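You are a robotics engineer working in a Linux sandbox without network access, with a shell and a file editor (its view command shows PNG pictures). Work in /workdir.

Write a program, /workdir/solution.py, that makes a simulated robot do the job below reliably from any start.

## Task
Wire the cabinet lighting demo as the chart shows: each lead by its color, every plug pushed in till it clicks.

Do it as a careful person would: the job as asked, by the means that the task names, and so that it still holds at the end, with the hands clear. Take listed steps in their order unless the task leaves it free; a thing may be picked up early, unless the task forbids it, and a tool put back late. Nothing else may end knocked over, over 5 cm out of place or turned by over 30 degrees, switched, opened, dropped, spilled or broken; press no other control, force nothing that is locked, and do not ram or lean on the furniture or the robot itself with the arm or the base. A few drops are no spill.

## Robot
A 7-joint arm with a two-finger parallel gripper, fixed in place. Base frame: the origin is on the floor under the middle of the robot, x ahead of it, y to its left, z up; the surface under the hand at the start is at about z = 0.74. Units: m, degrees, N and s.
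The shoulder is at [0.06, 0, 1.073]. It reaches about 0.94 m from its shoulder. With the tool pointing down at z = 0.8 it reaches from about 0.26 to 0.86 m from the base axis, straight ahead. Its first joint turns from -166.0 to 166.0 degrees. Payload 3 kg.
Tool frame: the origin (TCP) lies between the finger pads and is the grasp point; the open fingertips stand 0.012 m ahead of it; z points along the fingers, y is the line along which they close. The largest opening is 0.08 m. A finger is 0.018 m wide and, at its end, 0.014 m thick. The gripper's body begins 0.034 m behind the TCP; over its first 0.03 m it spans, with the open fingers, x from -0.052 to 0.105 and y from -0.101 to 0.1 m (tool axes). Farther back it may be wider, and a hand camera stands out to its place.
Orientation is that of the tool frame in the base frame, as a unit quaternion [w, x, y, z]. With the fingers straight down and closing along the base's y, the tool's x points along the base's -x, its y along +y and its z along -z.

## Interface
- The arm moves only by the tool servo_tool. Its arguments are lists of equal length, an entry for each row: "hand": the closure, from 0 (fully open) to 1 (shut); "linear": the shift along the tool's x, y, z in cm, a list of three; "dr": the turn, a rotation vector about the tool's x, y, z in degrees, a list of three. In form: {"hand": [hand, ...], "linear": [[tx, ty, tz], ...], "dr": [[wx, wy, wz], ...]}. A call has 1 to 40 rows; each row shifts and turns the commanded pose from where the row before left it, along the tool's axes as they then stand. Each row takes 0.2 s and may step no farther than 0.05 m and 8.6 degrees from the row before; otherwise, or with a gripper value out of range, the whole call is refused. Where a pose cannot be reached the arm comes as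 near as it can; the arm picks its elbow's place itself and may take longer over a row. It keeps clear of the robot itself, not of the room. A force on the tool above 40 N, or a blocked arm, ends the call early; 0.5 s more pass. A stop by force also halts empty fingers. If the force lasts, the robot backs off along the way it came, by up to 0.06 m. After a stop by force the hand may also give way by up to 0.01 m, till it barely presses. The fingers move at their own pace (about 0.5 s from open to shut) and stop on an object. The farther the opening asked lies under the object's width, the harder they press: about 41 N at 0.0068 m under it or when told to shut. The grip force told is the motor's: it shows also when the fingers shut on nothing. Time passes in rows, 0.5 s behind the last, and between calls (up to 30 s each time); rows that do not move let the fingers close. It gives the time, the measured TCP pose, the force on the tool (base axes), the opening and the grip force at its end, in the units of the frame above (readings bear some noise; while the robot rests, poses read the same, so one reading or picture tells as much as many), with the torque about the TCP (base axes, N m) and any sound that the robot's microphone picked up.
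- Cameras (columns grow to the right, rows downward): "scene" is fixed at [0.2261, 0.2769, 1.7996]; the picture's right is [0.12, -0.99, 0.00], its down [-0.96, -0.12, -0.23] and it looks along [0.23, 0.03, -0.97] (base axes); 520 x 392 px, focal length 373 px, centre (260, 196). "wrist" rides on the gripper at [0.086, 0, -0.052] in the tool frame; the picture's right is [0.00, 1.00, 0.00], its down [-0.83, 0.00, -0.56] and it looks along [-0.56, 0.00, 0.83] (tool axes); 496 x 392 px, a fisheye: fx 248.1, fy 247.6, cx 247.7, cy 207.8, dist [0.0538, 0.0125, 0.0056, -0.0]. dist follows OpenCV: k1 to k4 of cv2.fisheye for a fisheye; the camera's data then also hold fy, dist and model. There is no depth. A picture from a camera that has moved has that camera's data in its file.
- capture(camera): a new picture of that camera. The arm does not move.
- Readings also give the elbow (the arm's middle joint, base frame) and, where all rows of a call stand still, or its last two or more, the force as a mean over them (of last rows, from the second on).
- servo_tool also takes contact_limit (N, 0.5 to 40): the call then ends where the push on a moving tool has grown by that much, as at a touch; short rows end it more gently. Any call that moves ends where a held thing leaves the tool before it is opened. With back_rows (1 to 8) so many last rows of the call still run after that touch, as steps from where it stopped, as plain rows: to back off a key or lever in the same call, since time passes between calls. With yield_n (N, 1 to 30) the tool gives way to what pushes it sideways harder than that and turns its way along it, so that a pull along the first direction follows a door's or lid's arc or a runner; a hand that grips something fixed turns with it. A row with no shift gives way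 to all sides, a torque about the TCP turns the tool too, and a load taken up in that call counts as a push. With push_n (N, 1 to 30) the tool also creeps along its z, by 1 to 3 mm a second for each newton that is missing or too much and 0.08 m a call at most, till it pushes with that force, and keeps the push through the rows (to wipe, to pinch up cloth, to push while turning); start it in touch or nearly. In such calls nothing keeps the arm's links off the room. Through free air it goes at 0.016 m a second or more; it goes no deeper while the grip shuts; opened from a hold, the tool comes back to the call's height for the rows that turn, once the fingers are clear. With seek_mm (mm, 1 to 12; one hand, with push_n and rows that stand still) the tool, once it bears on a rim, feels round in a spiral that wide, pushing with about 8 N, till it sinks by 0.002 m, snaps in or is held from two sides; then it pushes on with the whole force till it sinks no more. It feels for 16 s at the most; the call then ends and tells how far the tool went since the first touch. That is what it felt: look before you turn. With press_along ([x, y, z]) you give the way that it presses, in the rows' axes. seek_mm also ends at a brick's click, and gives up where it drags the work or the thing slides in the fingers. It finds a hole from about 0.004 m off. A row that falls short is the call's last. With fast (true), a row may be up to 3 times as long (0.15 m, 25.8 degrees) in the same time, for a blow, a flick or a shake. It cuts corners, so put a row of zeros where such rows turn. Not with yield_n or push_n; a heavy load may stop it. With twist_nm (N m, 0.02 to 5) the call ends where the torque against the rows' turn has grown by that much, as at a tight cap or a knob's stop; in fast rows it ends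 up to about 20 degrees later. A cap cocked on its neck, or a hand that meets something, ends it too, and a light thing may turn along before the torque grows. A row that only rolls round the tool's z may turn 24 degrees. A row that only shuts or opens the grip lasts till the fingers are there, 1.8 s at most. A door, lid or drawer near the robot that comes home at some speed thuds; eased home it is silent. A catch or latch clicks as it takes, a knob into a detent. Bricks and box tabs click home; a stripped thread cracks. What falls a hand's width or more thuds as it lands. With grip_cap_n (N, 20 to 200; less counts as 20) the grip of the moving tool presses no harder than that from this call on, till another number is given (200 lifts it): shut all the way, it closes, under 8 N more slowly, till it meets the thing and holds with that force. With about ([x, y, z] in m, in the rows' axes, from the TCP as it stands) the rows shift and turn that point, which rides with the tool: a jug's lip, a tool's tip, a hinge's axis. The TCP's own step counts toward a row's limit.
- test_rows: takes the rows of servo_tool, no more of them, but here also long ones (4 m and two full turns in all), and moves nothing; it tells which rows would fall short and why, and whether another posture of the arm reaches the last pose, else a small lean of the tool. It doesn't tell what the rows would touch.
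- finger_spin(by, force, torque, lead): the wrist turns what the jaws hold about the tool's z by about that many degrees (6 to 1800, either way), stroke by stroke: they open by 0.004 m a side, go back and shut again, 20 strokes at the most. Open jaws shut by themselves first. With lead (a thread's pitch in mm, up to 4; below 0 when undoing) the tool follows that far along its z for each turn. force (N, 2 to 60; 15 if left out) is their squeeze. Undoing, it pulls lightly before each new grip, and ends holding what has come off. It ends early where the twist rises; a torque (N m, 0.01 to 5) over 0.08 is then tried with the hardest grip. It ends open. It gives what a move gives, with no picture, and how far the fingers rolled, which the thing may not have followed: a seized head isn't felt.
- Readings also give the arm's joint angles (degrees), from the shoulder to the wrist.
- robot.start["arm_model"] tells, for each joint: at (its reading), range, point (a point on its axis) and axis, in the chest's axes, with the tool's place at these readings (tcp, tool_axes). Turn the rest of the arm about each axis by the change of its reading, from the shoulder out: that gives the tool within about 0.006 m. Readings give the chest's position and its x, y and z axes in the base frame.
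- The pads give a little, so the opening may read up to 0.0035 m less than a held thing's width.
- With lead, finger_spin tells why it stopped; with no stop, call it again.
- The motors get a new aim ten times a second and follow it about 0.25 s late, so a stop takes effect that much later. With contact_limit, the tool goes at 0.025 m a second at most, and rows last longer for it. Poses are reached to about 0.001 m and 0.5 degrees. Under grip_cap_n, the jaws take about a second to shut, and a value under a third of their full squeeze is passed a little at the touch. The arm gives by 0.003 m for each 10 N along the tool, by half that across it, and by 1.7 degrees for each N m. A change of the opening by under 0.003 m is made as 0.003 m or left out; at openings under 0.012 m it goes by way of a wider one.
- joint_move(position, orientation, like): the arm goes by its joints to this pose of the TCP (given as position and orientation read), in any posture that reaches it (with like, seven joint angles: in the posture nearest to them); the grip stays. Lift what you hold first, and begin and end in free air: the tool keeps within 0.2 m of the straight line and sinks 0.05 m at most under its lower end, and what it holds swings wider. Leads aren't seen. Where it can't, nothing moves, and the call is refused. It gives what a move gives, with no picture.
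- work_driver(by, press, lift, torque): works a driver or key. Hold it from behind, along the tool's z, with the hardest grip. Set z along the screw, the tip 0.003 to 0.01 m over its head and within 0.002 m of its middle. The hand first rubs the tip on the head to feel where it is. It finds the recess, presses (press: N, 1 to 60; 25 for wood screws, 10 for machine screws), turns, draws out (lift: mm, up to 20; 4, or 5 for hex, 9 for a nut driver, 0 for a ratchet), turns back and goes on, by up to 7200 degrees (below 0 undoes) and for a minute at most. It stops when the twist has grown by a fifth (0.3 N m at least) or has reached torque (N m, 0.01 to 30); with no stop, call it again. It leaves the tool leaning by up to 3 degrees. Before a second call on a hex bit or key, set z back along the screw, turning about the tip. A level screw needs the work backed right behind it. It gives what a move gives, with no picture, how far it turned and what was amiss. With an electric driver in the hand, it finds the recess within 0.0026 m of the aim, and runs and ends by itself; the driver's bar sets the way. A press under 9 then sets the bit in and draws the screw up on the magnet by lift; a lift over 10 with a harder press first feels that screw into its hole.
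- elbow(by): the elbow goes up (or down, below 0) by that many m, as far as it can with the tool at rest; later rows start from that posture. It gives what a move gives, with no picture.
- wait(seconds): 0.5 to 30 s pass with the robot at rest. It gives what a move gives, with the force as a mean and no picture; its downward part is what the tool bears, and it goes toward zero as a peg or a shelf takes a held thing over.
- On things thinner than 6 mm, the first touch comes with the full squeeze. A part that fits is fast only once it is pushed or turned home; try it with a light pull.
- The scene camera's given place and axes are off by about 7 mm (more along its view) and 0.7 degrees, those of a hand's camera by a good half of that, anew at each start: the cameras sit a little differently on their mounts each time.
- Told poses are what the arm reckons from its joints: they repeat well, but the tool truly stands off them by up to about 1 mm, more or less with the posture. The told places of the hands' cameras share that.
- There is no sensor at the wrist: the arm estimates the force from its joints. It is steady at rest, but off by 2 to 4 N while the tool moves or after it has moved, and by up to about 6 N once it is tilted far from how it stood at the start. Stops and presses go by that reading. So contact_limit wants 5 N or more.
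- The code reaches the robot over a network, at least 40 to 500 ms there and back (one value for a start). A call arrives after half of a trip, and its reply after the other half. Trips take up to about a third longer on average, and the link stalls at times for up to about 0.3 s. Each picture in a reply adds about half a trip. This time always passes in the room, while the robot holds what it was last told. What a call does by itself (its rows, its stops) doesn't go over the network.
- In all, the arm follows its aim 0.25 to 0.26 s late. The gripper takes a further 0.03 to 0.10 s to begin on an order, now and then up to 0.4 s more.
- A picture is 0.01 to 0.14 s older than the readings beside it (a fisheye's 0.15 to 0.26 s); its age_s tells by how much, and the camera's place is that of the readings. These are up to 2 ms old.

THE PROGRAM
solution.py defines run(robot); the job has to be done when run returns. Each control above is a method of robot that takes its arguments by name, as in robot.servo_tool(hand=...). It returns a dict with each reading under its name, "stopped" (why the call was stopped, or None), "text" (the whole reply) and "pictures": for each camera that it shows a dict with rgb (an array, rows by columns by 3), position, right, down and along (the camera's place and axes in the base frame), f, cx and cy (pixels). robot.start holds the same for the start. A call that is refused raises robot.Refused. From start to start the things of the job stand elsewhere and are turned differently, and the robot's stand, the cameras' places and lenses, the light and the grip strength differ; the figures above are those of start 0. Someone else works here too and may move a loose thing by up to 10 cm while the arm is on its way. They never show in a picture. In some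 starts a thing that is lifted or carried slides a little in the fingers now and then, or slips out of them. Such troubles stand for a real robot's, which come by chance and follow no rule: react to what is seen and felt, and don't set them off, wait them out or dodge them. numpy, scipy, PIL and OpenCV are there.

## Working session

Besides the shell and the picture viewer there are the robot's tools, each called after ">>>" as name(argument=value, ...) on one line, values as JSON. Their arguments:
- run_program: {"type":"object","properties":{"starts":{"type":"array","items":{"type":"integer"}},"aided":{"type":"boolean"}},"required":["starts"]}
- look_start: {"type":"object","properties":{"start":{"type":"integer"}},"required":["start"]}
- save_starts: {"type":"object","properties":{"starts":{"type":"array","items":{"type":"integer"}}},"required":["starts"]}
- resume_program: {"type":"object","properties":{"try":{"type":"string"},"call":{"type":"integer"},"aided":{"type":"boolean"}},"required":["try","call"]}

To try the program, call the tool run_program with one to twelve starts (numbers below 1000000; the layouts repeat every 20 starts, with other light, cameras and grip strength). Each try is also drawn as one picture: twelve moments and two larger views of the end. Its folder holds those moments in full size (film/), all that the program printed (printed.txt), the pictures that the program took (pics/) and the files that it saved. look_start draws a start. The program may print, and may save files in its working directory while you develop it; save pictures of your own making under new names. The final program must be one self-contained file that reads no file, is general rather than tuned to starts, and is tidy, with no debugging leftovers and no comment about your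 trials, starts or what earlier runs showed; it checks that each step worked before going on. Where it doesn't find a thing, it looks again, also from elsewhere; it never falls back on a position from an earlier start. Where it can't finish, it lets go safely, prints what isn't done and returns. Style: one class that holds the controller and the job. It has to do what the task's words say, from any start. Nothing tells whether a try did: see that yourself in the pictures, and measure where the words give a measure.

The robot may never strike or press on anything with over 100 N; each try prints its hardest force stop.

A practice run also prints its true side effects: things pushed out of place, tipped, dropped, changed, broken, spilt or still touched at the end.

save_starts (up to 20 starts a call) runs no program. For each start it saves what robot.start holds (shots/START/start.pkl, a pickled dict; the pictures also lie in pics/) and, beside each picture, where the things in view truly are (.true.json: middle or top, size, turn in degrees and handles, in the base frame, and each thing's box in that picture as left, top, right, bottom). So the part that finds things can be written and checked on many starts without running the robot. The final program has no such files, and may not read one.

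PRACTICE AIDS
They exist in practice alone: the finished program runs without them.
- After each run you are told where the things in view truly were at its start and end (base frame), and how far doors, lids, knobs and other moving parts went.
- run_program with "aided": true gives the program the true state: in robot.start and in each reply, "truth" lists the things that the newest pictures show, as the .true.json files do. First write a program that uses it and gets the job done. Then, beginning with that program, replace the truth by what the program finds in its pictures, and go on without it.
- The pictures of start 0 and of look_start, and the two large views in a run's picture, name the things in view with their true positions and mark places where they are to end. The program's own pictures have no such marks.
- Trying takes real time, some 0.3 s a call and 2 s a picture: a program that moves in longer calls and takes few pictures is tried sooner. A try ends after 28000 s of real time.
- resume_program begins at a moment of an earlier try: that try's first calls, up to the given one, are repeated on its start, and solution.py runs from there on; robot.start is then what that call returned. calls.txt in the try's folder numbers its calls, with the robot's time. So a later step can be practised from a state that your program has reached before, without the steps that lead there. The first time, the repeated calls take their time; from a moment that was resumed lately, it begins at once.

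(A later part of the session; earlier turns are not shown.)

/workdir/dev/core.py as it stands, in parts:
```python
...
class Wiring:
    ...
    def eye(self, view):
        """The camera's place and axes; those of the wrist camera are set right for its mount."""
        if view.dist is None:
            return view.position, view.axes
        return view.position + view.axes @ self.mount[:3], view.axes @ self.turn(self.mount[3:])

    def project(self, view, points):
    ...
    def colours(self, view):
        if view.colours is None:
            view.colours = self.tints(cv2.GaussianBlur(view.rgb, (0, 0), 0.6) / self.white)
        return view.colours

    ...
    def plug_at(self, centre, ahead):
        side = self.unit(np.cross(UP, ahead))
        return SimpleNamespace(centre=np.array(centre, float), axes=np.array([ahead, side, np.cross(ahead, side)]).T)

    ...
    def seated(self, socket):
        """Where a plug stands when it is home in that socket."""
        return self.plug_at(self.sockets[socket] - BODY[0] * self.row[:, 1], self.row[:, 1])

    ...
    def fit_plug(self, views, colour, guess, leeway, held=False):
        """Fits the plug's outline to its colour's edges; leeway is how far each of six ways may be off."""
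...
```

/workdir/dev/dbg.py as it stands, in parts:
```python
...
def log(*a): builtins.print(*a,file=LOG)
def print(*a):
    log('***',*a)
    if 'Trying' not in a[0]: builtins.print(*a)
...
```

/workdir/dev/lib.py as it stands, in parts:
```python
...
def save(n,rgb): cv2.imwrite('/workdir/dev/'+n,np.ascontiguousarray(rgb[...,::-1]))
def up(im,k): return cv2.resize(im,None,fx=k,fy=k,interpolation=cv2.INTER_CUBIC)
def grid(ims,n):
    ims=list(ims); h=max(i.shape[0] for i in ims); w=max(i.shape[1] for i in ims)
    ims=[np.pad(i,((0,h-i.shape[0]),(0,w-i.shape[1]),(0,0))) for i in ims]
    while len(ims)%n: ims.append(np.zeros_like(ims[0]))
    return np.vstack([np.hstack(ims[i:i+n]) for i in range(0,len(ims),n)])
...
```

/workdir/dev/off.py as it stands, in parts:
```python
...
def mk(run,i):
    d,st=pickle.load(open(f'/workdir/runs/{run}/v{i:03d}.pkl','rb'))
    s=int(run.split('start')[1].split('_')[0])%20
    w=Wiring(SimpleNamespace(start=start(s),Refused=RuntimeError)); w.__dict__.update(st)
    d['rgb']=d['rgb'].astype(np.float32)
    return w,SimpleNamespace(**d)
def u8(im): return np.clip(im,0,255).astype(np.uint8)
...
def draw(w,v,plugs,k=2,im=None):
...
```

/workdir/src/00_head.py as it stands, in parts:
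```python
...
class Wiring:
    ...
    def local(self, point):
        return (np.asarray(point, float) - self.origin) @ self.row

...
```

```bash
cd /workdir && cat src/40_plugs.py src/50_cords.py src/90_tail.py; cat dev/dbg.py dev/off.py dev/g2.py dev/sum.sh build.sh dev/t_run.py
```

```text
    # ---------------------------------------------------------------- the plugs

    def plug_at(self, centre, ahead):
        side = self.unit(np.cross(UP, ahead))
        return SimpleNamespace(centre=np.array(centre, float), axes=np.array([ahead, side, np.cross(ahead, side)]).T)

    @staticmethod
    def overlaps(plug, centre):
        return (np.abs((centre - plug.centre) @ plug.axes) < 1.7 * BODY)[:2].all()

    def outline(self, view, plug, grow=0.0):
        """The pixels of the plug's body, grown by that much."""
        corners = plug.centre + (np.array(list(product((-1, 1), repeat=3))) * (BODY + grow)) @ plug.axes.T
        mask = np.zeros(view.rgb.shape[:2], np.float32)
        hull = cv2.convexHull((8 * self.project(view, corners)).round().astype(np.int32))
        return cv2.fillConvexPoly(mask, hull, 1, shift=3)

    def loose_plugs(self, view, colour):
        """The plugs of that colour that lie on the table in this view, the surest first."""
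        step = 0.001
        middle = self.local(self.eye(view)[0])
        points = self.plane(self.world((middle[0] - 0.3, -0.42, BODY[2])), *self.row.T[:2], (0.6, 0.46), step)
        pixels = self.project(view, points)
        own = self.colours(view)[colour].sure * (1 - self.hidden(view))
        for k in self.plugged:
            if self.wanted[k] == colour:
                own = own * (1 - self.outline(view, self.seated(k), 0.003))
        others = sum(tint.sure for name, tint in self.colours(view).items() if name != colour)
        own, others = self.sample(own, pixels), self.sample(np.minimum(others, 1), pixels)
        place = self.local(points)
        own[(place[..., 1] > -0.003) & (place[..., 0] > DEVICES[-1, 0, 0] - 0.035)] = 0
        evidence = np.maximum(own, 0.5 * others)

        x, y = np.meshgrid(np.arange(-26, 27), np.abs(np.arange(-14, 15)))
        pattern = (1.0 * ((np.abs(x) <= 13) & (y <= 5)) + 2.5 * ((x < -14) & (x > -24) & (y <= 2))
                   - 0.6 * ((np.abs(x) <= 14) & (y >= 10)) - 1.5 * ((x >= 19) & (y <= 6))
                   - 0.6 * ((x < -18) & (y >= 7) & (y <= 11)))
        pattern = (pattern / pattern[pattern > 0].sum()).astype(np.float32)
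        thick = cv2.blur(own, (9, 9))
        guesses = []
        for _ in range(8):
            _, most, _, spot = cv2.minMaxLoc(thick)
            if most < 0.62:
                break
            cv2.circle(thick, spot, 13, 0, -1)
            best = []
            for angle in np.radians(np.arange(0, 360, 7.5)):
                spin = np.array([[np.cos(angle), -np.sin(angle)], [np.sin(angle), np.cos(angle)]])
                patch = cv2.warpAffine(evidence, np.c_[spin, spot - spin @ (40, 19)], (81, 39),
                                       flags=cv2.INTER_LINEAR | cv2.WARP_INVERSE_MAP)
                _, score, _, (i, j) = cv2.minMaxLoc(cv2.matchTemplate(patch, pattern, cv2.TM_CCORR))
                best.append((score, angle, *(spot + spin @ (i - 14, j - 5))))
            guesses.append(max(best))
        plugs = []
        for score, angle, i, j in sorted(guesses, reverse=True):
            centre = points[0, 0] + self.row @ (i * step, j * step, 0)
            if score > 0.45 and not any(self.overlaps(plug, centre) for plug in plugs):
                plug = self.fit_plug([view], colour, self.plug_at(centre, self.heading(np.degrees(angle) - 90)),
                                     (0.005, 0.005, 0.0003, 0.01, 0.01, 0.2))
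                plug.score = score
                if (plug.fit > 0.35 and self.local(plug.centre)[1] < -0.005
                        and not any(self.overlaps(other, plug.centre) for other in plugs)):
                    plugs.append(plug)
        return plugs

    def seated(self, socket):
        """Where a plug stands when it is home in that socket."""
        return self.plug_at(self.sockets[socket] - BODY[0] * self.row[:, 1], self.row[:, 1])

    def rim_edges(self, view, colour, plug, reach, held):
        """Points along the body's outline, their outward normals and the colour's edge near each."""
        corners = np.array(list(product((-1, 1), repeat=3))) * (BODY - EDGE_RADIUS)
        pixels = self.project(view, plug.centre + corners @ plug.axes.T)
        hull = cv2.convexHull(pixels.astype(np.float32), returnPoints=False).ravel()
        points, normals = [], []
        for a, b in zip(hull, np.roll(hull, -1)):
            along = pixels[b] - pixels[a]
            normal = self.unit(along[::-1] * (1, -1))
            normal *= np.sign(normal @ (pixels[a] - pixels.mean(0)))
            count = int(np.linalg.norm(along) / 1.5) + 1
            points += [corners[a] + (corners[b] - corners[a]) * (k + 0.5) / count for k in range(count)]
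            normals += [normal] * count
        points, normals = np.array(points), np.array(normals)
        rim = self.rim(view, plug, points, normals)
        steps = np.arange(-reach - 3, reach + 3.01, 0.25)
        tint = self.colours(view)[colour]
        chroma = self.sample(tint.glancing if held else tint.shaded, rim[:, None] + steps[:, None] * normals[:, None])
        inside = np.array([chroma[:, k - 10:k].mean(1) for k in range(12, len(steps) - 12)]).T
        outside = np.array([chroma[:, k + 1:k + 11].mean(1) for k in range(12, len(steps) - 12)]).T
        at = (inside - outside).argmax(1)
        rows = np.arange(len(at))
        near = at[:, None] + 12 + np.arange(-8, 9)
        fall = np.maximum(chroma[rows[:, None], near - 1] - chroma[rows[:, None], near + 1], 0) ** 2 + 1e-9
        edges = rim + ((fall * steps[near]).sum(1) / fall.sum(1))[:, None] * normals
        inside, outside = inside[rows, at], outside[rows, at]
        good = (inside > max(8, 0.3 * np.median(inside))) & (outside < 0.55 * inside)
        if not held:
            good &= self.sample(self.hidden(view), edges[None], 1)[0] < 0.5
        return points[good], normals[good], edges[good], len(good)

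    def rim(self, view, plug, points, normals):
        points = plug.centre + points @ plug.axes.T
        bulge = EDGE_RADIUS * view.focal[0] / np.linalg.norm(points - self.eye(view)[0], axis=-1)
        return self.project(view, points) + bulge[:, None] * normals

    def fit_plug(self, views, colour, guess, leeway, held=False):
        """Fits the plug's outline to its colour's edges; leeway is how far each of six ways may be off."""
        def moved(x):
            x = x * leeway
            return SimpleNamespace(centre=guess.centre + guess.axes @ x[:3], axes=guess.axes @ self.turn(x[3:]))

        def misfit(x, found):
            return np.concatenate([((self.rim(view, moved(x), points, normals) - edges) * normals).sum(1)
                                   for view, (points, normals, edges, _) in zip(views, found)])

        x = np.zeros(6)
        for reach in (7, 5, 4, 3, 2, 2):
            found = [self.rim_edges(view, colour, moved(x), reach, held) for view in views]
            for _ in range(3):
                errors = misfit(x, found)
                slopes = np.array([misfit(x + 0.01 * e, found) - errors for e in np.eye(6)]).T / 0.01
                weights = 1 / (1 + (errors / (0.35 * reach)) ** 2)
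                x = x - np.linalg.solve(slopes.T * weights @ slopes + np.eye(6), slopes.T @ (weights * errors) + x)
        plug, errors = moved(x), np.abs(misfit(x, found))
        parts = np.split(errors, np.cumsum([len(points) for points, *_ in found])[:-1])
        plug.fit = min((part < 1.0).sum() / count for part, (*_, count) in zip(parts, found))
        return plug

    def trace(self, view, colour, plug):
        """Follows the cord over the table from the plug's back: points CORD_STEP apart."""
        tints = self.colours(view)
        own = tints[colour].sure * (1 - self.hidden(view))
        evidence = np.maximum(own, 0.4 * np.minimum(sum(tint.sure for tint in tints.values()), 1))
        kinks, bends = (grid.ravel() for grid in np.meshgrid(np.linspace(-0.4, 0.4, 9), np.linspace(-1, 1, 9)))
        point = (plug.centre - (BODY[0] + CORD_STEP) * plug.axes[:, 0]) * (1, 1, 0) + (self.origin[2] + 0.003) * UP
        angle, path, seen, doubt = np.arctan2(-plug.axes[1, 0], -plug.axes[0, 0]), [point], 1, 0
        while len(path) < 40 and doubt < 16 and self.local(point)[1] > -0.33:
            angles = angle + kinks[:, None] + bends[:, None] * np.linspace(0, 1, 12)
            steps = np.stack([np.cos(angles), np.sin(angles), 0 * angles], -1) * CORD_STEP / 2
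            arcs = point + np.cumsum(steps, 1)
            scores = self.sample(evidence, self.project(view, arcs)) @ np.linspace(1, 0.5, 12)
            best = (scores - 2 * kinks ** 2 - 0.7 * bends ** 2).argmax()
            point, angle = arcs[best, 1], angles[best, 2]
            path.append(point)
            here = self.sample(evidence, self.project(view, point[None, None]))[0, 0]
            seen, doubt = (len(path), 0) if here > 0.5 else (seen, doubt + (1 if here > 0.2 else 4))
        return np.array(path[:seen])

    def study(self, view, colour, plug):
        """A loose plug with its cord, what else is in the picture, and the leads that lie over it."""
        cord = self.trace(view, colour, plug)
        tints = self.colours(view)
        itself = self.outline(view, plug, 0.002)
        wide = 0.011 * view.focal[0] / np.linalg.norm(plug.centre - view.position)
        cv2.polylines(itself, [self.project(view, cord).round().astype(np.int32)], False, 1, int(wide))
        strange = sum(tint.sure for name, tint in tints.items() if name != colour) + tints[colour].sure * (1 - itself)
        top = plug.centre + np.arange(0.012, -0.013, -CORD_STEP)[:, None] * plug.axes[:, 0] + BODY[2] * plug.axes[:, 2]
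        spine = np.vstack([top, cord])
        fine = np.linspace(spine[:-1], spine[1:], 4, endpoint=False, axis=1)
        over = np.array([self.sample(cv2.GaussianBlur(tint.sure, (0, 0), 0.7) - tints[colour].sure,
                                     self.project(view, fine)).max(1) for tint in tints.values()])
        over = (over > 0.5) & (over == cv2.dilate(over, np.ones((11, 3))))
        covers = {name: np.flatnonzero(places).max() - len(top)
                  for name, places in zip(tints, over) if name != colour and places.any()}
        strange = np.minimum(strange, 1).astype(np.float32)
        nose = top[0] + np.arange(-0.01, 0.022, 0.001)[:, None] * plug.axes[:, 0]
        nose_covered = self.sample(strange, self.project(view, nose[None])).sum() > 1.2
        disc = cv2.getStructuringElement(cv2.MORPH_ELLIPSE, (int(0.8 * wide) | 1,) * 2)
        return SimpleNamespace(colour=colour, plug=plug, view=view, cord=cord, covers=covers, nose_covered=nose_covered,
                               strange=strange, bulky=cv2.morphologyEx(strange, cv2.MORPH_OPEN, disc))

    def clutter(self, end, pose, opening, tread=0.2):
        """Square millimetres of other plugs and cords in the fingers' way; a cord under them counts by tread."""
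        position, axes = pose
        side = axes[:, 1]
        middle = (position + 0.006 * axes[:, 2]) * (1, 1, 0) + self.origin[2] * UP
        x, y = np.meshgrid(np.arange(-0.012, 0.0121, 0.001), np.arange(-0.038, 0.0381, 0.001))
        low_way = np.interp(np.abs(y) - opening / 2, (0, 0.004, 0.014, 0.017), (1, tread, tread, 0))
        high_way = np.interp(np.abs(y) - opening / 2, (0.017, 0.02), (1, 0))
        points = middle + x[..., None] * np.cross(side, UP) + y[..., None] * side
        low, high = (self.project(end.view, points + h * UP) for h in (0.003, 0.016))
        cords = max((self.sample(end.strange, pixels, 0.3) * low_way).sum() for pixels in (low, high))
        plugs = (self.sample(end.bulky, (low + high) / 2) * high_way).sum()
        return cords + plugs + 40 * sum(np.linalg.norm(position - spot) < 0.012 for spot in self.blocked)



def run(robot):
    Wiring(robot).run()

import pickle, time, builtins
PIN_TIP=0.024
LOG=open('log.txt','w',buffering=1)
def log(*a): builtins.print(*a,file=LOG)
def print(*a):
    log('***',*a)
    if 'Trying' not in a[0]: builtins.print(*a)
class Dbg(Wiring):
    n=0
    def look(self,camera='wrist'):
        v=super().look(camera); Dbg.n+=1; v.id=Dbg.n
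        d=dict(v.__dict__); d['rgb']=v.rgb.astype(np.uint8)
        pickle.dump((d,self.state()),open('v%03d.pkl'%Dbg.n,'wb'))
        return v
    def state(self): return {k:getattr(self,k) for k in ('mount','white','origin','row','sockets','wanted','plugged','loose','lies_under','shifts','tows','setbacks','doubtful','blocked','clicked','pushes')}
    def take(self,r):
        self.clock=r.get('clock'); self.force=np.array(r.get('mean force',r['force']))
        if r.get('stopped') and 'sank' not in r['stopped']: log('  STOP t%.0f'%self.clock,r['stopped'][11:70],'w',r['grip_width'],'F',r['force'],self.local(r['position']).round(3))
        if r.get('heard') and r['heard']!='snap': log('  HEARD t%.0f'%self.clock,r['heard'])
        return super().take(r)
    def adjust(self,v,s):
        e=super().adjust(v,s); log('adjust %.2f'%e,[len(x) for x in s],(self.mount*1e3).round(1),self.origin.round(4),'%.2f'%np.degrees(np.arctan2(self.row[1,1],self.row[0,1]))); return e
    def row_guess(self,v):
        g=super().row_guess(v); log('row %.2f'%g[0],g[1].round(3),np.degrees(g[2]).round(1)); return g
    def chart_readings(self,v):
        R=super().chart_readings(v); log('chart',[(''.join(c[0] for c in k),n) for k,n in R.most_common(3)]); return R
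    def P(self,p): return '(%.3f %.3f b%.0f f%.2f s%.2f)'%(*self.local(p.centre)[:2],self.bearing(p.axes[:,0]),p.fit,getattr(p,'score',0))
    def scan(self,*a):
        super().scan(*a); log('scan',a,'v%d'%Dbg.n,{c[0]:[self.local(p)[:2].round(2).tolist() for p in L] for c,L in self.loose.items()})
    def find_lead(self,c):
        plugs,v=super().find_lead(c); log('%s t%.0f v%d'%(c.upper(),self.clock,v.id),*[self.P(p) for p in plugs]); return plugs,v
    def plan_grasp(self,end,socket):
        p=super().plan_grasp(end,socket)
        log(' take',self.P(end.plug),'v%d'%end.view.id,'->',socket,'cord',len(end.cord),{k:int(v) for k,v in end.covers.items()},p and 'clut %.0f tilt %d back %.0f sw %d op %.0f'%(p.clutter,p.tilt,p.back*1e3,p.swivel,p.opening*1e3)); return p
    def plan_tow(self,end):
        p=super().plan_tow(end); log(' tow',p and ('%.1f op%.0f'%(p.cost,p.opening*1e3),self.local(p.pose[0]).round(3),((p.goal[0]-p.pose[0])@self.row).round(3),self.local(p.plug.centre).round(3))); return p
    def fit_plug(self,views,c,g,l,held=False):
        p=super().fit_plug(views,c,g,l,held)
        if len(views)==2: log('  hover v%d'%Dbg.n,((p.centre-g.centre)@g.axes*1e3).round(1),np.degrees(self.rotvec(g.axes.T@p.axes)).round(0),'fit %.2f'%p.fit)
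        return p
    def grip(self,o):
        super().grip(o)
        if o==0: log('  shut w%.1f h%.1f'%(self.width*1e3,self.local(self.position)[2]*1e3))
    def lay_aside(self,end,plan,s):
        log(' aside %.3f'%s); return super().lay_aside(end,plan,s)
    def check_hold(self,c,held):
        h=super().check_hold(c,held); self.held=h
        log('  hold v%d d'%Dbg.n,((h.centre-held.centre)@held.axes*1e3).round(1),np.degrees(self.rotvec(held.axes.T@h.axes)).round(1),'fit %.2f'%h.fit,'w',self.width,'F',(self.force@self.row).round(0))
        pickle.dump((held,h,c),open('h%03d.pkl'%Dbg.n,'wb')); return h
    def insert(self,c,held,socket):
        self.socket=socket; return super().insert(c,held,socket)
    def tip(self): return ((self.position+self.axes@(self.held.centre+PIN_TIP*self.held.axes[:,0])-self.sockets[self.socket])@self.row*1e3).round(1)
    def pushed(self,name,f,x):
        a=self.tip(); t=self.clock; c=self.clicks; f(x)
        log('  '+name,a,'->',self.tip(),'%.1fs'%(self.clock-t),(self.force@self.row).round(0),'OK' if self.clicks>c else 'NO SNAP')
    def push(self,x): self.pushed('push',super().push,x)
    def seek(self,x): self.pushed('seek',super().seek,x)
    def grasp(self,end,plan,**k):
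        self.held=super().grasp(end,plan,**k)
        if end.nose_covered: log('  nose')
        return self.held
    def reseat(self,c,k): self.socket=k; return super().reseat(c,k)
    def seating(self,k):
        p,view=super().seating(k)
        log(' seat',k,'v%d'%view.id,*(['None'] if p is None else [((p.centre-self.seated(k).centre)@self.row*1e3).round(1),'b%.0f fit %.2f'%(self.bearing(p.axes[:,0]),p.fit)])); return p,view
from lib import *
import core
from core import *
def mk(run,i):
    d,st=pickle.load(open(f'/workdir/runs/{run}/v{i:03d}.pkl','rb'))
    s=int(run.split('start')[1].split('_')[0])%20
    w=Wiring(SimpleNamespace(start=start(s),Refused=RuntimeError)); w.__dict__.update(st)
    d['rgb']=d['rgb'].astype(np.float32)
    return w,SimpleNamespace(**d)
def u8(im): return np.clip(im,0,255).astype(np.uint8)
def truth(s):
    T={}
    for c in ['scene','wrist']:
        for t in json.load(open(f'/workdir/shots/{s%20}/pics/000_{c}.true.json'))['things']:
            if 'plug' in t['name']: T[(t['name'].split()[0],tuple(t['centre']))]=t['yaw']+90
    return T
def draw(w,v,plugs,k=2,im=None):
    if im is None: im=np.ascontiguousarray(up(u8(v.rgb),k))
    for p in plugs:
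        C=np.array(list(product((-1,1),repeat=3)))*BODY
        px=(w.project(v,p.centre+C@p.axes.T)+0.5)*k-0.5
        for a in range(8):
            for b in range(a):
                if bin(a^b).count('1')==1: cv2.line(im,tuple((px[a]*8).round().astype(int)),tuple((px[b]*8).round().astype(int)),(255,255,255),1,cv2.LINE_AA,3)
        t=(w.project(v,p.centre+0.024*p.axes[:,0])+0.5)*k-0.5
        cv2.circle(im,tuple(t.round().astype(int)),2,(0,255,255),-1)
    return im
from off import *
import sys
n=int(sys.argv[1]); ims=[]
for a in sys.argv[2:]:
    r,i=a.split(':'); w,v=mk(r,int(i)); im=np.ascontiguousarray(u8(v.rgb)[::-1,::-1]); cv2.putText(im,a,(5,20),0,0.6,(0,255,255),2); ims.append(im)
save('g.png',grid(ims,n))
#!/usr/bin/env python3
import sys,glob,re
for d in sorted(glob.glob(f'/workdir/runs/{sys.argv[1]}_start*'),key=lambda d:int(d.split('start')[1])):
    L=open(d+'/log.txt').read().splitlines(); T='\n'.join(L)
    print('==',d.split('/')[-1],L[-1],'tows',T.count(' tow ('),'asides',T.count(' aside'),'pushes',T.count(' push'),'seeks',T.count(' seek'),'OK' if 'All twelve' in T else 'FAIL')
    n=0
    for i,l in enumerate(L):
        show=False
        if 'STOP' in l and ('40 N' in l or not re.search(r'shut w|STOP|  push',L[i+1]) ): show=True
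        if re.search(r'HEARD|\*\*\*|NO SNAP',l) and 'All twelve' not in l: show=True
        if l.endswith('None') and 'tow None' not in l and 'seat' not in l: show=True
        m=re.search(r'(hold|hover) v\d+ d? ?\[(.*?)\] \[(.*?)\] fit (\S+)',l)
        if m and (float(m[4])<0.45 or max(abs(float(x)) for x in m[2].split())>2.6 or abs(float(m[3].split()[1]))>(5 if m[1]=='hold' else 9)): show=True
        m=re.search(r'seat .*\[(.*?)\].*fit (\S+)',l)
        if m and (float(m[2])<0.5 or float(m[1].split()[1])<-0.5): show=True
        if show:
            n+=1
            if n<=int(sys.argv[2] if len(sys.argv)>2 else 12): print(re.sub(r' +',' ',l.replace('the force on the tool','F').replace('changed by as much as was','chg'))[:130])
    if n>12: print('  ...',n)
#!/bin/bash
# usage: build.sh [dev tail file]
cd /workdir
if [ -n "$1" ]; then cat src/[0-8]*.py dev/dbg.py $1 > solution.py; else cat src/*.py > solution.py; fi
cat src/[0-8]*.py > dev/core.py
python3 -m py_compile solution.py

def run(robot):
    t=time.time(); w=Dbg(robot); w.run(); log('real %.0f cpu %.0f'%(time.time()-t,time.process_time()))
```

```bash
cd /workdir && grep -h "seat 0 " runs/019_*/log.txt runs/018_*/log.txt | head -50; grep -n "seat" runs/019_start87/log.txt
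```

```text
 seat 0 v62 [-0.1  4.8  0.3] b-0 fit 0.57
 seat 0 v61 [0.6 6.2 0.2] b1 fit 0.84
 seat 0 v72 [-0.2  5.6  0.3] b1 fit 0.68
 seat 0 v68 [-0.4  6.2  0.2] b3 fit 0.84
 seat 0 v60 [-0.1  3.   0.1] b3 fit 0.60
 seat 0 v66 [-0.3  0.6  0.2] b1 fit 0.65
 seat 0 v65 [0.1 4.9 0.2] b2 fit 0.65
 seat 0 v104 [0.2 4.7 0.4] b0 fit 0.54
 seat 0 v105 [0.1 0.5 0.3] b1 fit 0.62
 seat 0 v153 [-0.3  5.   0.2] b-2 fit 0.74
 seat 0 v169 [0.1 5.  0.3] b-0 fit 0.62
 seat 0 v67 [-0.3 -0.6  0.2] b-1 fit 0.53
 seat 0 v79 [-0.4 -0.2  0.1] b-0 fit 0.55
 seat 0 v81 [-0.5  0.4  0.2] b-1 fit 0.52
 seat 0 v64 [0.1 5.9 0.3] b1 fit 0.53
 seat 0 v68 [0.7 3.3 0.2] b-2 fit 0.46
 seat 0 v56 [ 0.9 -0.4  0.1] b4 fit 0.88
 seat 0 v79 [-0.3  0.7  0.2] b-1 fit 0.78
 seat 0 v91 [-0.4  1.   0.3] b-1 fit 0.83
 seat 0 v16 None
 seat 0 v74 [-0.2  1.5  0.3] b-2 fit 0.83
 seat 0 v233 [ 0.6 -1.1  0. ] b1 fit 0.84
 seat 0 v239 [ 0.5 -1.6  0. ] b1 fit 0.85
 seat 0 v33 None
 seat 0 v88 [-0.1  1.2  0.2] b-1 fit 0.82
 seat 0 v84 [-0.2  1.3  0.3] b-0 fit 0.80
 seat 0 v49 None
 seat 0 v67 [-0.5  2.   0.4] b-2 fit 0.71
 seat 0 v82 [-0.5  0.3  0.3] b0 fit 0.80
 seat 0 v89 [-0.4  1.3  0.3] b-2 fit 0.76
 seat 0 v83 [-0.4  0.8  0.3] b-1 fit 0.81
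 seat 0 v47 None
 seat 0 v64 None
 seat 0 v73 [0.  1.1 0.2] b-1 fit 0.82
 seat 0 v83 [-0.4  1.3  0.2] b-1 fit 0.82
 seat 0 v53 None
 seat 0 v83 [-0.1  2.1  0.3] b-2 fit 0.77
102: seat 0 v56 [ 0.9 -0.4  0.1] b4 fit 0.88
103: seat 1 v57 [-0.1  0.6  0.1] b0 fit 0.86
104: seat 2 v58 [-0.1  0.2  0.1] b-0 fit 0.86
105: seat 3 v59 [-0.3  0.7 -0.1] b0 fit 0.88
106: seat 4 v60 [-0.   0.4  0.1] b1 fit 0.86
107: seat 5 v61 [-0.1  0.5  0.1] b0 fit 0.88
108: seat 6 v62 [0.1 0.9 0.2] b1 fit 0.88
109: seat 7 v63 [-0.1  0.7  0. ] b1 fit 0.87
110: seat 8 v64 [-0.2  0.5 -0.1] b0 fit 0.88
111: seat 9 v65 [ 0.1  1.  -0.3] b-0 fit 0.88
112: seat 10 v66 [ 0.2  1.  -0.1] b-1 fit 0.88
113: seat 11 v67 [ 0.2  0.7 -0.3] b1 fit 0.75
```

```bash
cd /workdir && grep "seat 0 " runs/019_*/log.txt | awk '{print $1,$4,$5,$6,$7,$8,$9,$10}'; cat > dev/s0.py <<'E'
from off import *
import sys,re,glob
items=[]
for f in sorted(glob.glob('/workdir/runs/019_*/log.txt')):
    for m in re.finditer(r'seat (\d+) v(\d+) \[',open(f).read()):
        if int(m[1])==int(sys.argv[1]): items.append((f.split('/')[-2],int(m[2])))
ims=[]
for r,i in items[:16]:
    w,v=mk(r,i); k=int(sys.argv[1])
    p=w.seated(k); c=w.project(v,p.centre).round().astype(int)
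    K=4
    im=np.ascontiguousarray(up(u8(v.rgb*1.3),K))
    im2=draw(w,v,[p],K,im.copy())
    sl=np.s_[(c[1]-45)*K:(c[1]+45)*K,(c[0]-25)*K:(c[0]+25)*K]
    a=np.ascontiguousarray(np.hstack([im[sl][::-1,::-1],im2[sl][::-1,::-1]])); cv2.putText(a,r[4:]+':%d'%i,(5,20),0,0.6,(0,255,255),2); ims.append(a)
save('g.png',grid(ims,4))
E
cd dev && python3 s0.py 0
```

```text
runs/019_start60/log.txt: v62 [-0.1 4.8 0.3] b-0 fit 0.57
runs/019_start63/log.txt: v61 [0.6 6.2 0.2] b1 fit 0.84
runs/019_start65/log.txt: v72 [-0.2 5.6 0.3] b1 fit 0.68
runs/019_start66/log.txt: v68 [-0.4 6.2 0.2] b3 fit 0.84
runs/019_start70/log.txt: v60 [-0.1 3. 0.1] b3 fit 0.60
runs/019_start72/log.txt: v66 [-0.3 0.6 0.2] b1 fit 0.65
runs/019_start75/log.txt: v65 [0.1 4.9 0.2] b2 fit 0.65
runs/019_start77/log.txt: v104 [0.2 4.7 0.4] b0 fit 0.54
runs/019_start77/log.txt: v105 [0.1 0.5 0.3] b1 fit 0.62
runs/019_start77/log.txt: v153 [-0.3 5. 0.2] b-2 fit 0.74
runs/019_start77/log.txt: v169 [0.1 5. 0.3] b-0 fit 0.62
runs/019_start78/log.txt: v67 [-0.3 -0.6 0.2] b-1 fit 0.53
runs/019_start78/log.txt: v79 [-0.4 -0.2 0.1] b-0 fit 0.55
runs/019_start78/log.txt: v81 [-0.5 0.4 0.2] b-1 fit 0.52
runs/019_start84/log.txt: v64 [0.1 5.9 0.3] b1 fit 0.53
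runs/019_start86/log.txt: v68 [0.7 3.3 0.2] b-2 fit 0.46
runs/019_start87/log.txt: v56 [ 0.9 -0.4 0.1] b4 fit
```

View /workdir/dev/g.png

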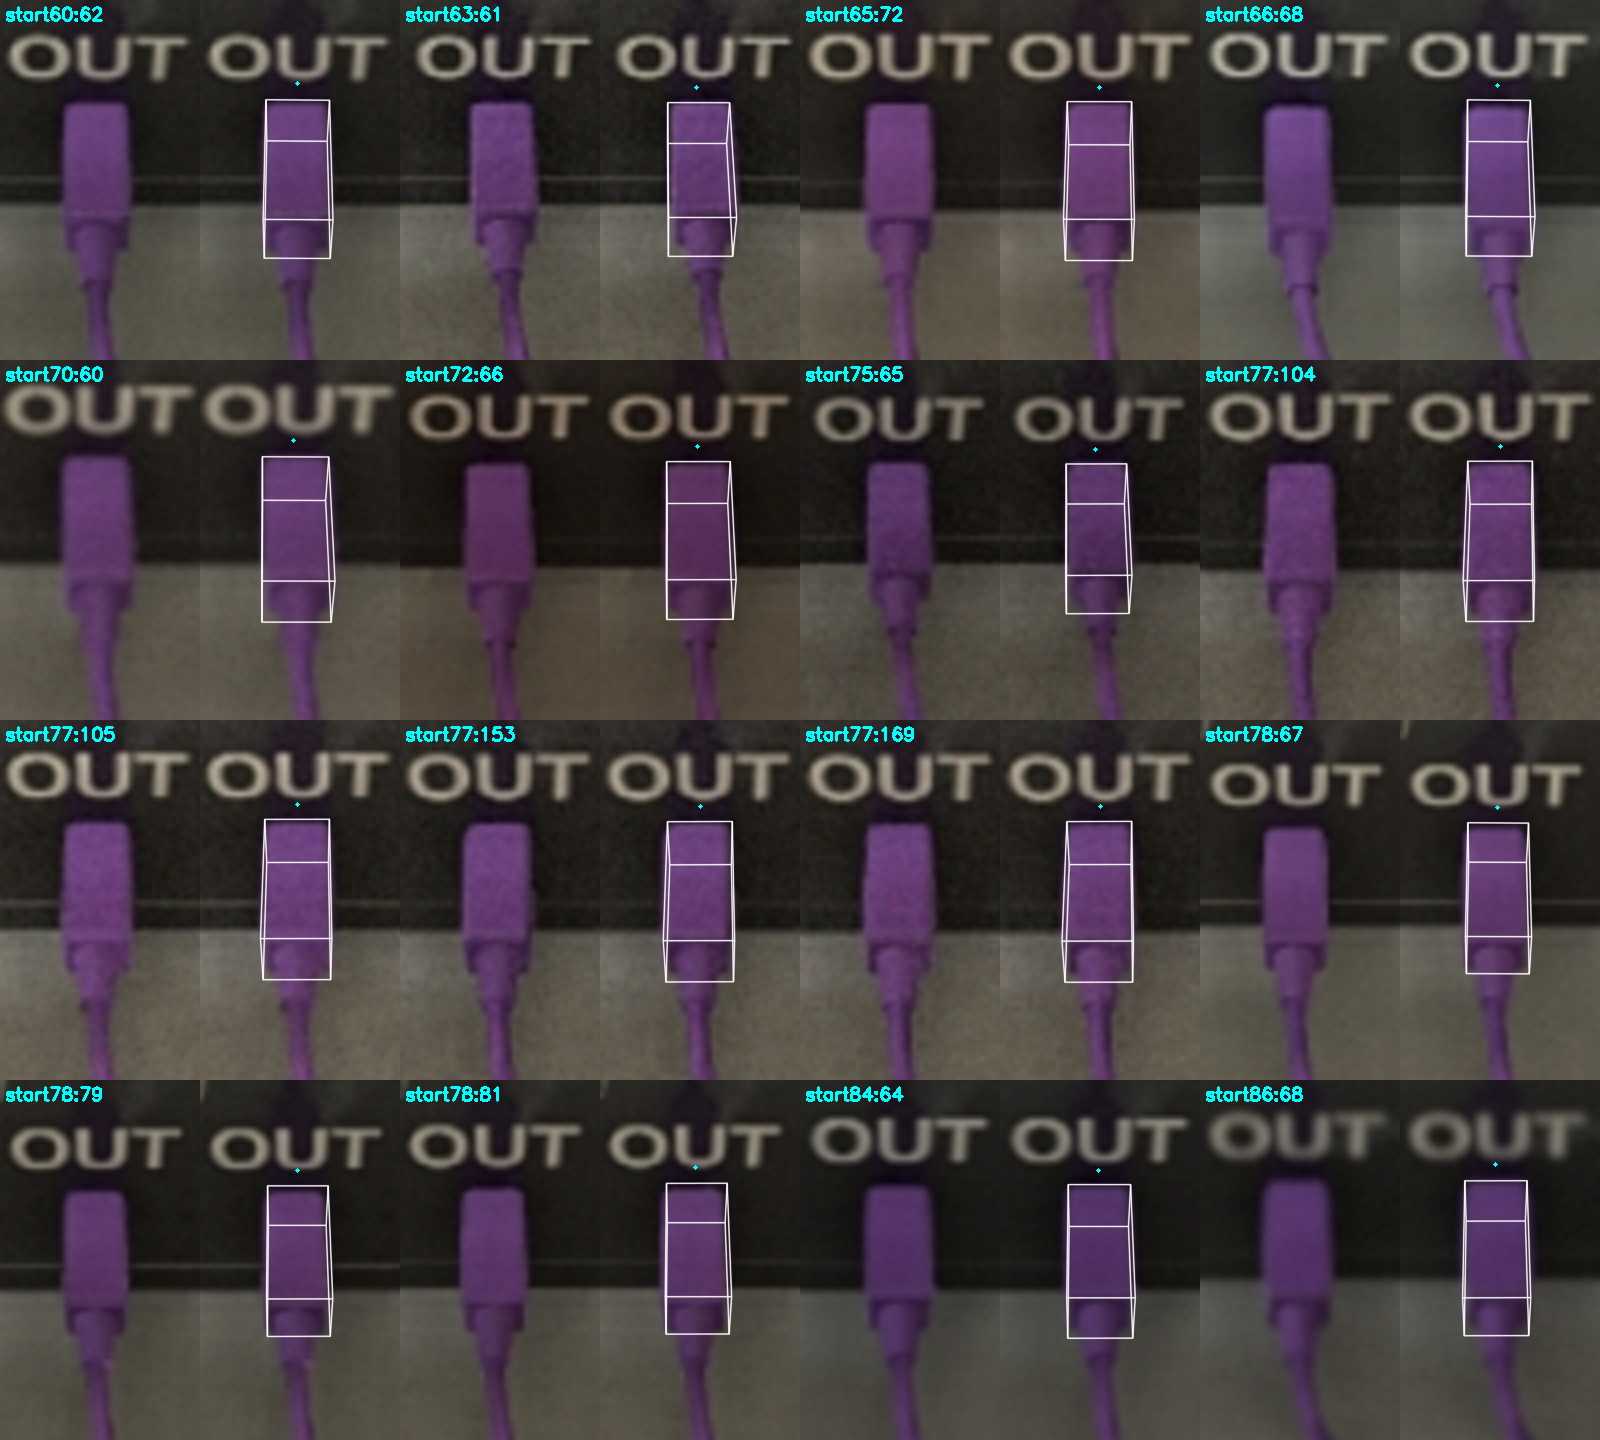

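```bash
cd /workdir/dev && cat > s1.py <<'E'
from off import *
import sys,re,glob
from multiprocessing import Pool
items=[]
for f in sorted(glob.glob('/workdir/runs/019_*/log.txt')):
    for m in re.finditer(r'seat (\d+) v(\d+) \[',open(f).read()):
        items.append((f.split('/')[-2],int(m[2]),int(m[1])))
def job(it):
    r,i,k=it; w,v=mk(r,i); res=[]
    T=w.colours(v)[w.wanted[k]]; sh=T.shaded.copy()
    for mode in ('shaded','chroma','mid'):
        T.shaded={'shaded':sh,'chroma':T.chroma,'mid':np.sqrt(sh*T.chroma)}[mode]
        home,into=w.seated(k).centre,w.row[:,1]
        P=[w.fit_plug([v],w.wanted[k],w.plug_at(home-o*into,into),(0.004,0.001,0.0005,0.05,0.05,0.1)) for o in (0,0.004,0.008)]
        p=max(P,key=lambda p:p.fit); res.append(((home-p.centre)@into*1e3,p.fit))
    return res
R=np.array(Pool(8).map(job,items))
K=np.array([k for *_,k in items])
for k in range(12):
    print(k,*['| %.2f sd %.2f [%.1f %.1f] fit %.2f min %.2f'%(np.median(R[K==k,m,0]),R[K==k,m,0].std(),R[K==k,m,0].min(),R[K==k,m,0].max(),np.median(R[K==k,m,1]),R[K==k,m,1].min()) for m in range(3)])
for it,r in zip(items,R):
    if it[2]==0 or r[:,0].max()>0.4: print(it,r.round(2).tolist())
E
python3 s1.py
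```

```text
0 | -4.75 sd 2.51 [-6.2 0.6] fit 0.62 min 0.46 | -0.25 sd 0.68 [-1.4 1.0] fit 0.88 min 0.81 | -0.48 sd 0.73 [-1.8 0.8] fit 0.87 min 0.56
1 | -0.32 sd 0.34 [-1.0 0.2] fit 0.86 min 0.86 | -0.26 sd 0.30 [-0.9 0.3] fit 0.87 min 0.84 | -0.27 sd 0.32 [-0.8 0.3] fit 0.86 min 0.85
2 | -0.27 sd 0.36 [-1.1 0.4] fit 0.86 min 0.82 | -0.31 sd 0.28 [-1.0 0.2] fit 0.87 min 0.85 | -0.26 sd 0.33 [-1.1 0.4] fit 0.87 min 0.86
3 | -0.34 sd 0.32 [-1.0 0.1] fit 0.89 min 0.87 | -0.34 sd 0.31 [-1.1 0.1] fit 0.89 min 0.86 | -0.30 sd 0.32 [-1.1 0.1] fit 0.89 min 0.87
4 | -0.30 sd 0.34 [-0.9 0.5] fit 0.87 min 0.85 | -0.38 sd 0.27 [-0.7 0.4] fit 0.88 min 0.84 | -0.37 sd 0.31 [-0.7 0.4] fit 0.87 min 0.86
5 | -0.42 sd 0.21 [-1.0 -0.1] fit 0.87 min 0.86 | -0.41 sd 0.21 [-0.9 -0.1] fit 0.87 min 0.84 | -0.45 sd 0.19 [-0.9 -0.1] fit 0.87 min 0.86
6 | -0.72 sd 1.02 [-1.2 2.3] fit 0.88 min 0.86 | -0.70 sd 1.06 [-1.1 2.6] fit 0.88 min 0.86 | -0.60 sd 1.02 [-1.1 2.4] fit 0.88 min 0.86
7 | -0.57 sd 0.34 [-1.2 0.1] fit 0.89 min 0.87 | -0.47 sd 0.35 [-1.1 0.3] fit 0.89 min 0.87 | -0.48 sd 0.32 [-1.1 0.1] fit 0.89 min 0.87
8 | -0.46 sd 0.49 [-1.1 0.8] fit 0.89 min 0.88 | -0.38 sd 0.48 [-0.9 0.8] fit 0.89 min 0.87 | -0.36 sd 0.50 [-1.0 0.8] fit 0.89 min 0.87
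9 | -0.79 sd 0.18 [-1.3 -0.5] fit 0.88 min 0.84 | -0.68 sd 0.21 [-1.0 -0.3] fit 0.82 min 0.75 | -0.81 sd 0.21 [-1.3 -0.5] fit 0.88 min 0.81
10 | -0.71 sd 0.33 [-1.2 0.1] fit 0.88 min 0.87 | -0.70 sd 0.39 [-1.4 0.1] fit 0.88 min 0.84 | -0.77 sd 0.41 [-1.3 0.1] fit 0.88 min 0.86
11 | -0.44 sd 0.40 [-1.3 0.0] fit 0.83 min 0.75 | -0.32 sd 0.39 [-1.1 0.1] fit 0.82 min 0.74 | -0.30 sd 0.41 [-1.3 -0.0] fit 0.82 min 0.74
('019_start60', 62, 0) [[-4.8, 0.57], [-0.25, 0.89], [-0.55, 0.86]]
('019_start63', 61, 0) [[-6.17, 0.84], [-1.05, 0.87], [-1.45, 0.79]]
('019_start65', 72, 0) [[-5.64, 0.68], [-0.41, 0.89], [-0.48, 0.89]]
('019_start66', 68, 0) [[-6.24, 0.84], [0.91, 0.89], [0.82, 0.84]]
('019_start70', 60, 0) [[-2.96, 0.6], [-0.87, 0.88], [-1.29, 0.85]]
('019_start70', 68, 8) [[0.45, 0.88], [0.51, 0.87], [0.47, 0.88]]
('019_start72', 66, 0) [[-0.65, 0.65], [-0.39, 0.89], [-0.48, 0.89]]
('019_start75', 65, 0) [[-4.94, 0.65], [-1.39, 0.89], [-1.77, 0.87]]
('019_start77', 104, 0) [[-4.75, 0.54], [-0.09, 0.88], [-0.28, 0.86]]
('019_start77', 105, 0) [[-0.46, 0.62], [-0.15, 0.89], [-0.2, 0.89]]
('019_start77', 145, 8) [[0.53, 0.89], [0.54, 0.89], [0.54, 0.89]]
('019_start77', 147, 6) [[2.28, 0.88], [2.55, 0.88], [2.37, 0.88]]
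('019_start77', 153, 0) [[-5.02, 0.74], [-0.59, 0.86], [-0.68, 0.88]]
('019_start77', 154, 6) [[2.13, 0.88], [2.16, 0.88], [2.12, 0.88]]
('019_start77', 156, 8) [[0.78, 0.89], [0.79, 0.89], [0.79, 0.89]]
('019_start77', 169, 0) [[-5.0, 0.62], [-0.23, 0.85], [-0.45, 0.86]]
('019_start78', 67, 0) [[0.63, 0.53], [0.44, 0.88], [0.26, 0.88]]
('019_start78', 79, 0) [[0.2, 0.55], [0.48, 0.87], [0.34, 0.88]]
('019_start78', 81, 0) [[-0.4, 0.52], [0.95, 0.9], [0.6, 0.9]]
('019_start78', 85, 4) [[0.46, 0.87], [0.45, 0.87], [0.45, 0.87]]
('019_start84', 64, 0) [[-5.86, 0.53], [-0.48, 0.87], [-0.6, 0.79]]
('019_start86', 68, 0) [[-3.33, 0.46], [-0.67, 0.81], [-1.02, 0.56]]
('019_start87', 56, 0) [[0.4, 0.88], [0.99, 0.88], [0.75, 0.88]]
```

```bash
cd /workdir/dev && cat > s2.py <<'E'
from off import *
import sys,re,glob
ims=[]
for a in sys.argv[1:]:
    r,i,k=a.split(':'); i=int(i); k=int(k)
    w,v=mk(r,i)
    p=w.seated(k); c=w.project(v,p.centre).round().astype(int)
    K=7
    im=np.ascontiguousarray(up(u8(v.rgb*1.6),K))
    im2=draw(w,v,[p],K,im.copy())
    sl=np.s_[(c[1]-55)*K:(c[1]+45)*K,(c[0]-25)*K:(c[0]+25)*K]
    a=np.ascontiguousarray(np.hstack([im[sl][::-1,::-1],im2[sl][::-1,::-1]])); cv2.putText(a,r[4:]+':%d'%i,(5,20),0,0.6,(0,255,255),2); ims.append(a)
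    print(r,w.local(w.eye(v)[0]).round(3),w.local(w.sockets[k]).round(4),w.sockets[k].round(4))
save('g.png',grid(ims,2))
E
python3 s2.py 019_start87:56:0 019_start66:68:0 019_start75:65:0 019_start77:147:6; ls ../runs/019_start87 | grep -v pkl; grep -i "purple\|driver" ../runs/019_start87/*.txt | grep -v "log.txt" | head
```

```text
019_start87 [ 0.073 -0.13   0.172] [0.07 0.   0.03] [0.4037 0.6715 0.77  ]
019_start66 [ 0.066 -0.132  0.173] [0.07 0.   0.03] [0.366  0.7076 0.77  ]
019_start75 [ 0.066 -0.138  0.179] [0.07 0.   0.03] [0.4003 0.6704 0.7697]
019_start77 [ 0.49  -0.13   0.168] [4.88e-01 1.00e-04 2.99e-02] [0.6272 0.3767 0.77  ]
calls.txt
film
film.png
log.txt
pics
printed.txt
solution.py
```

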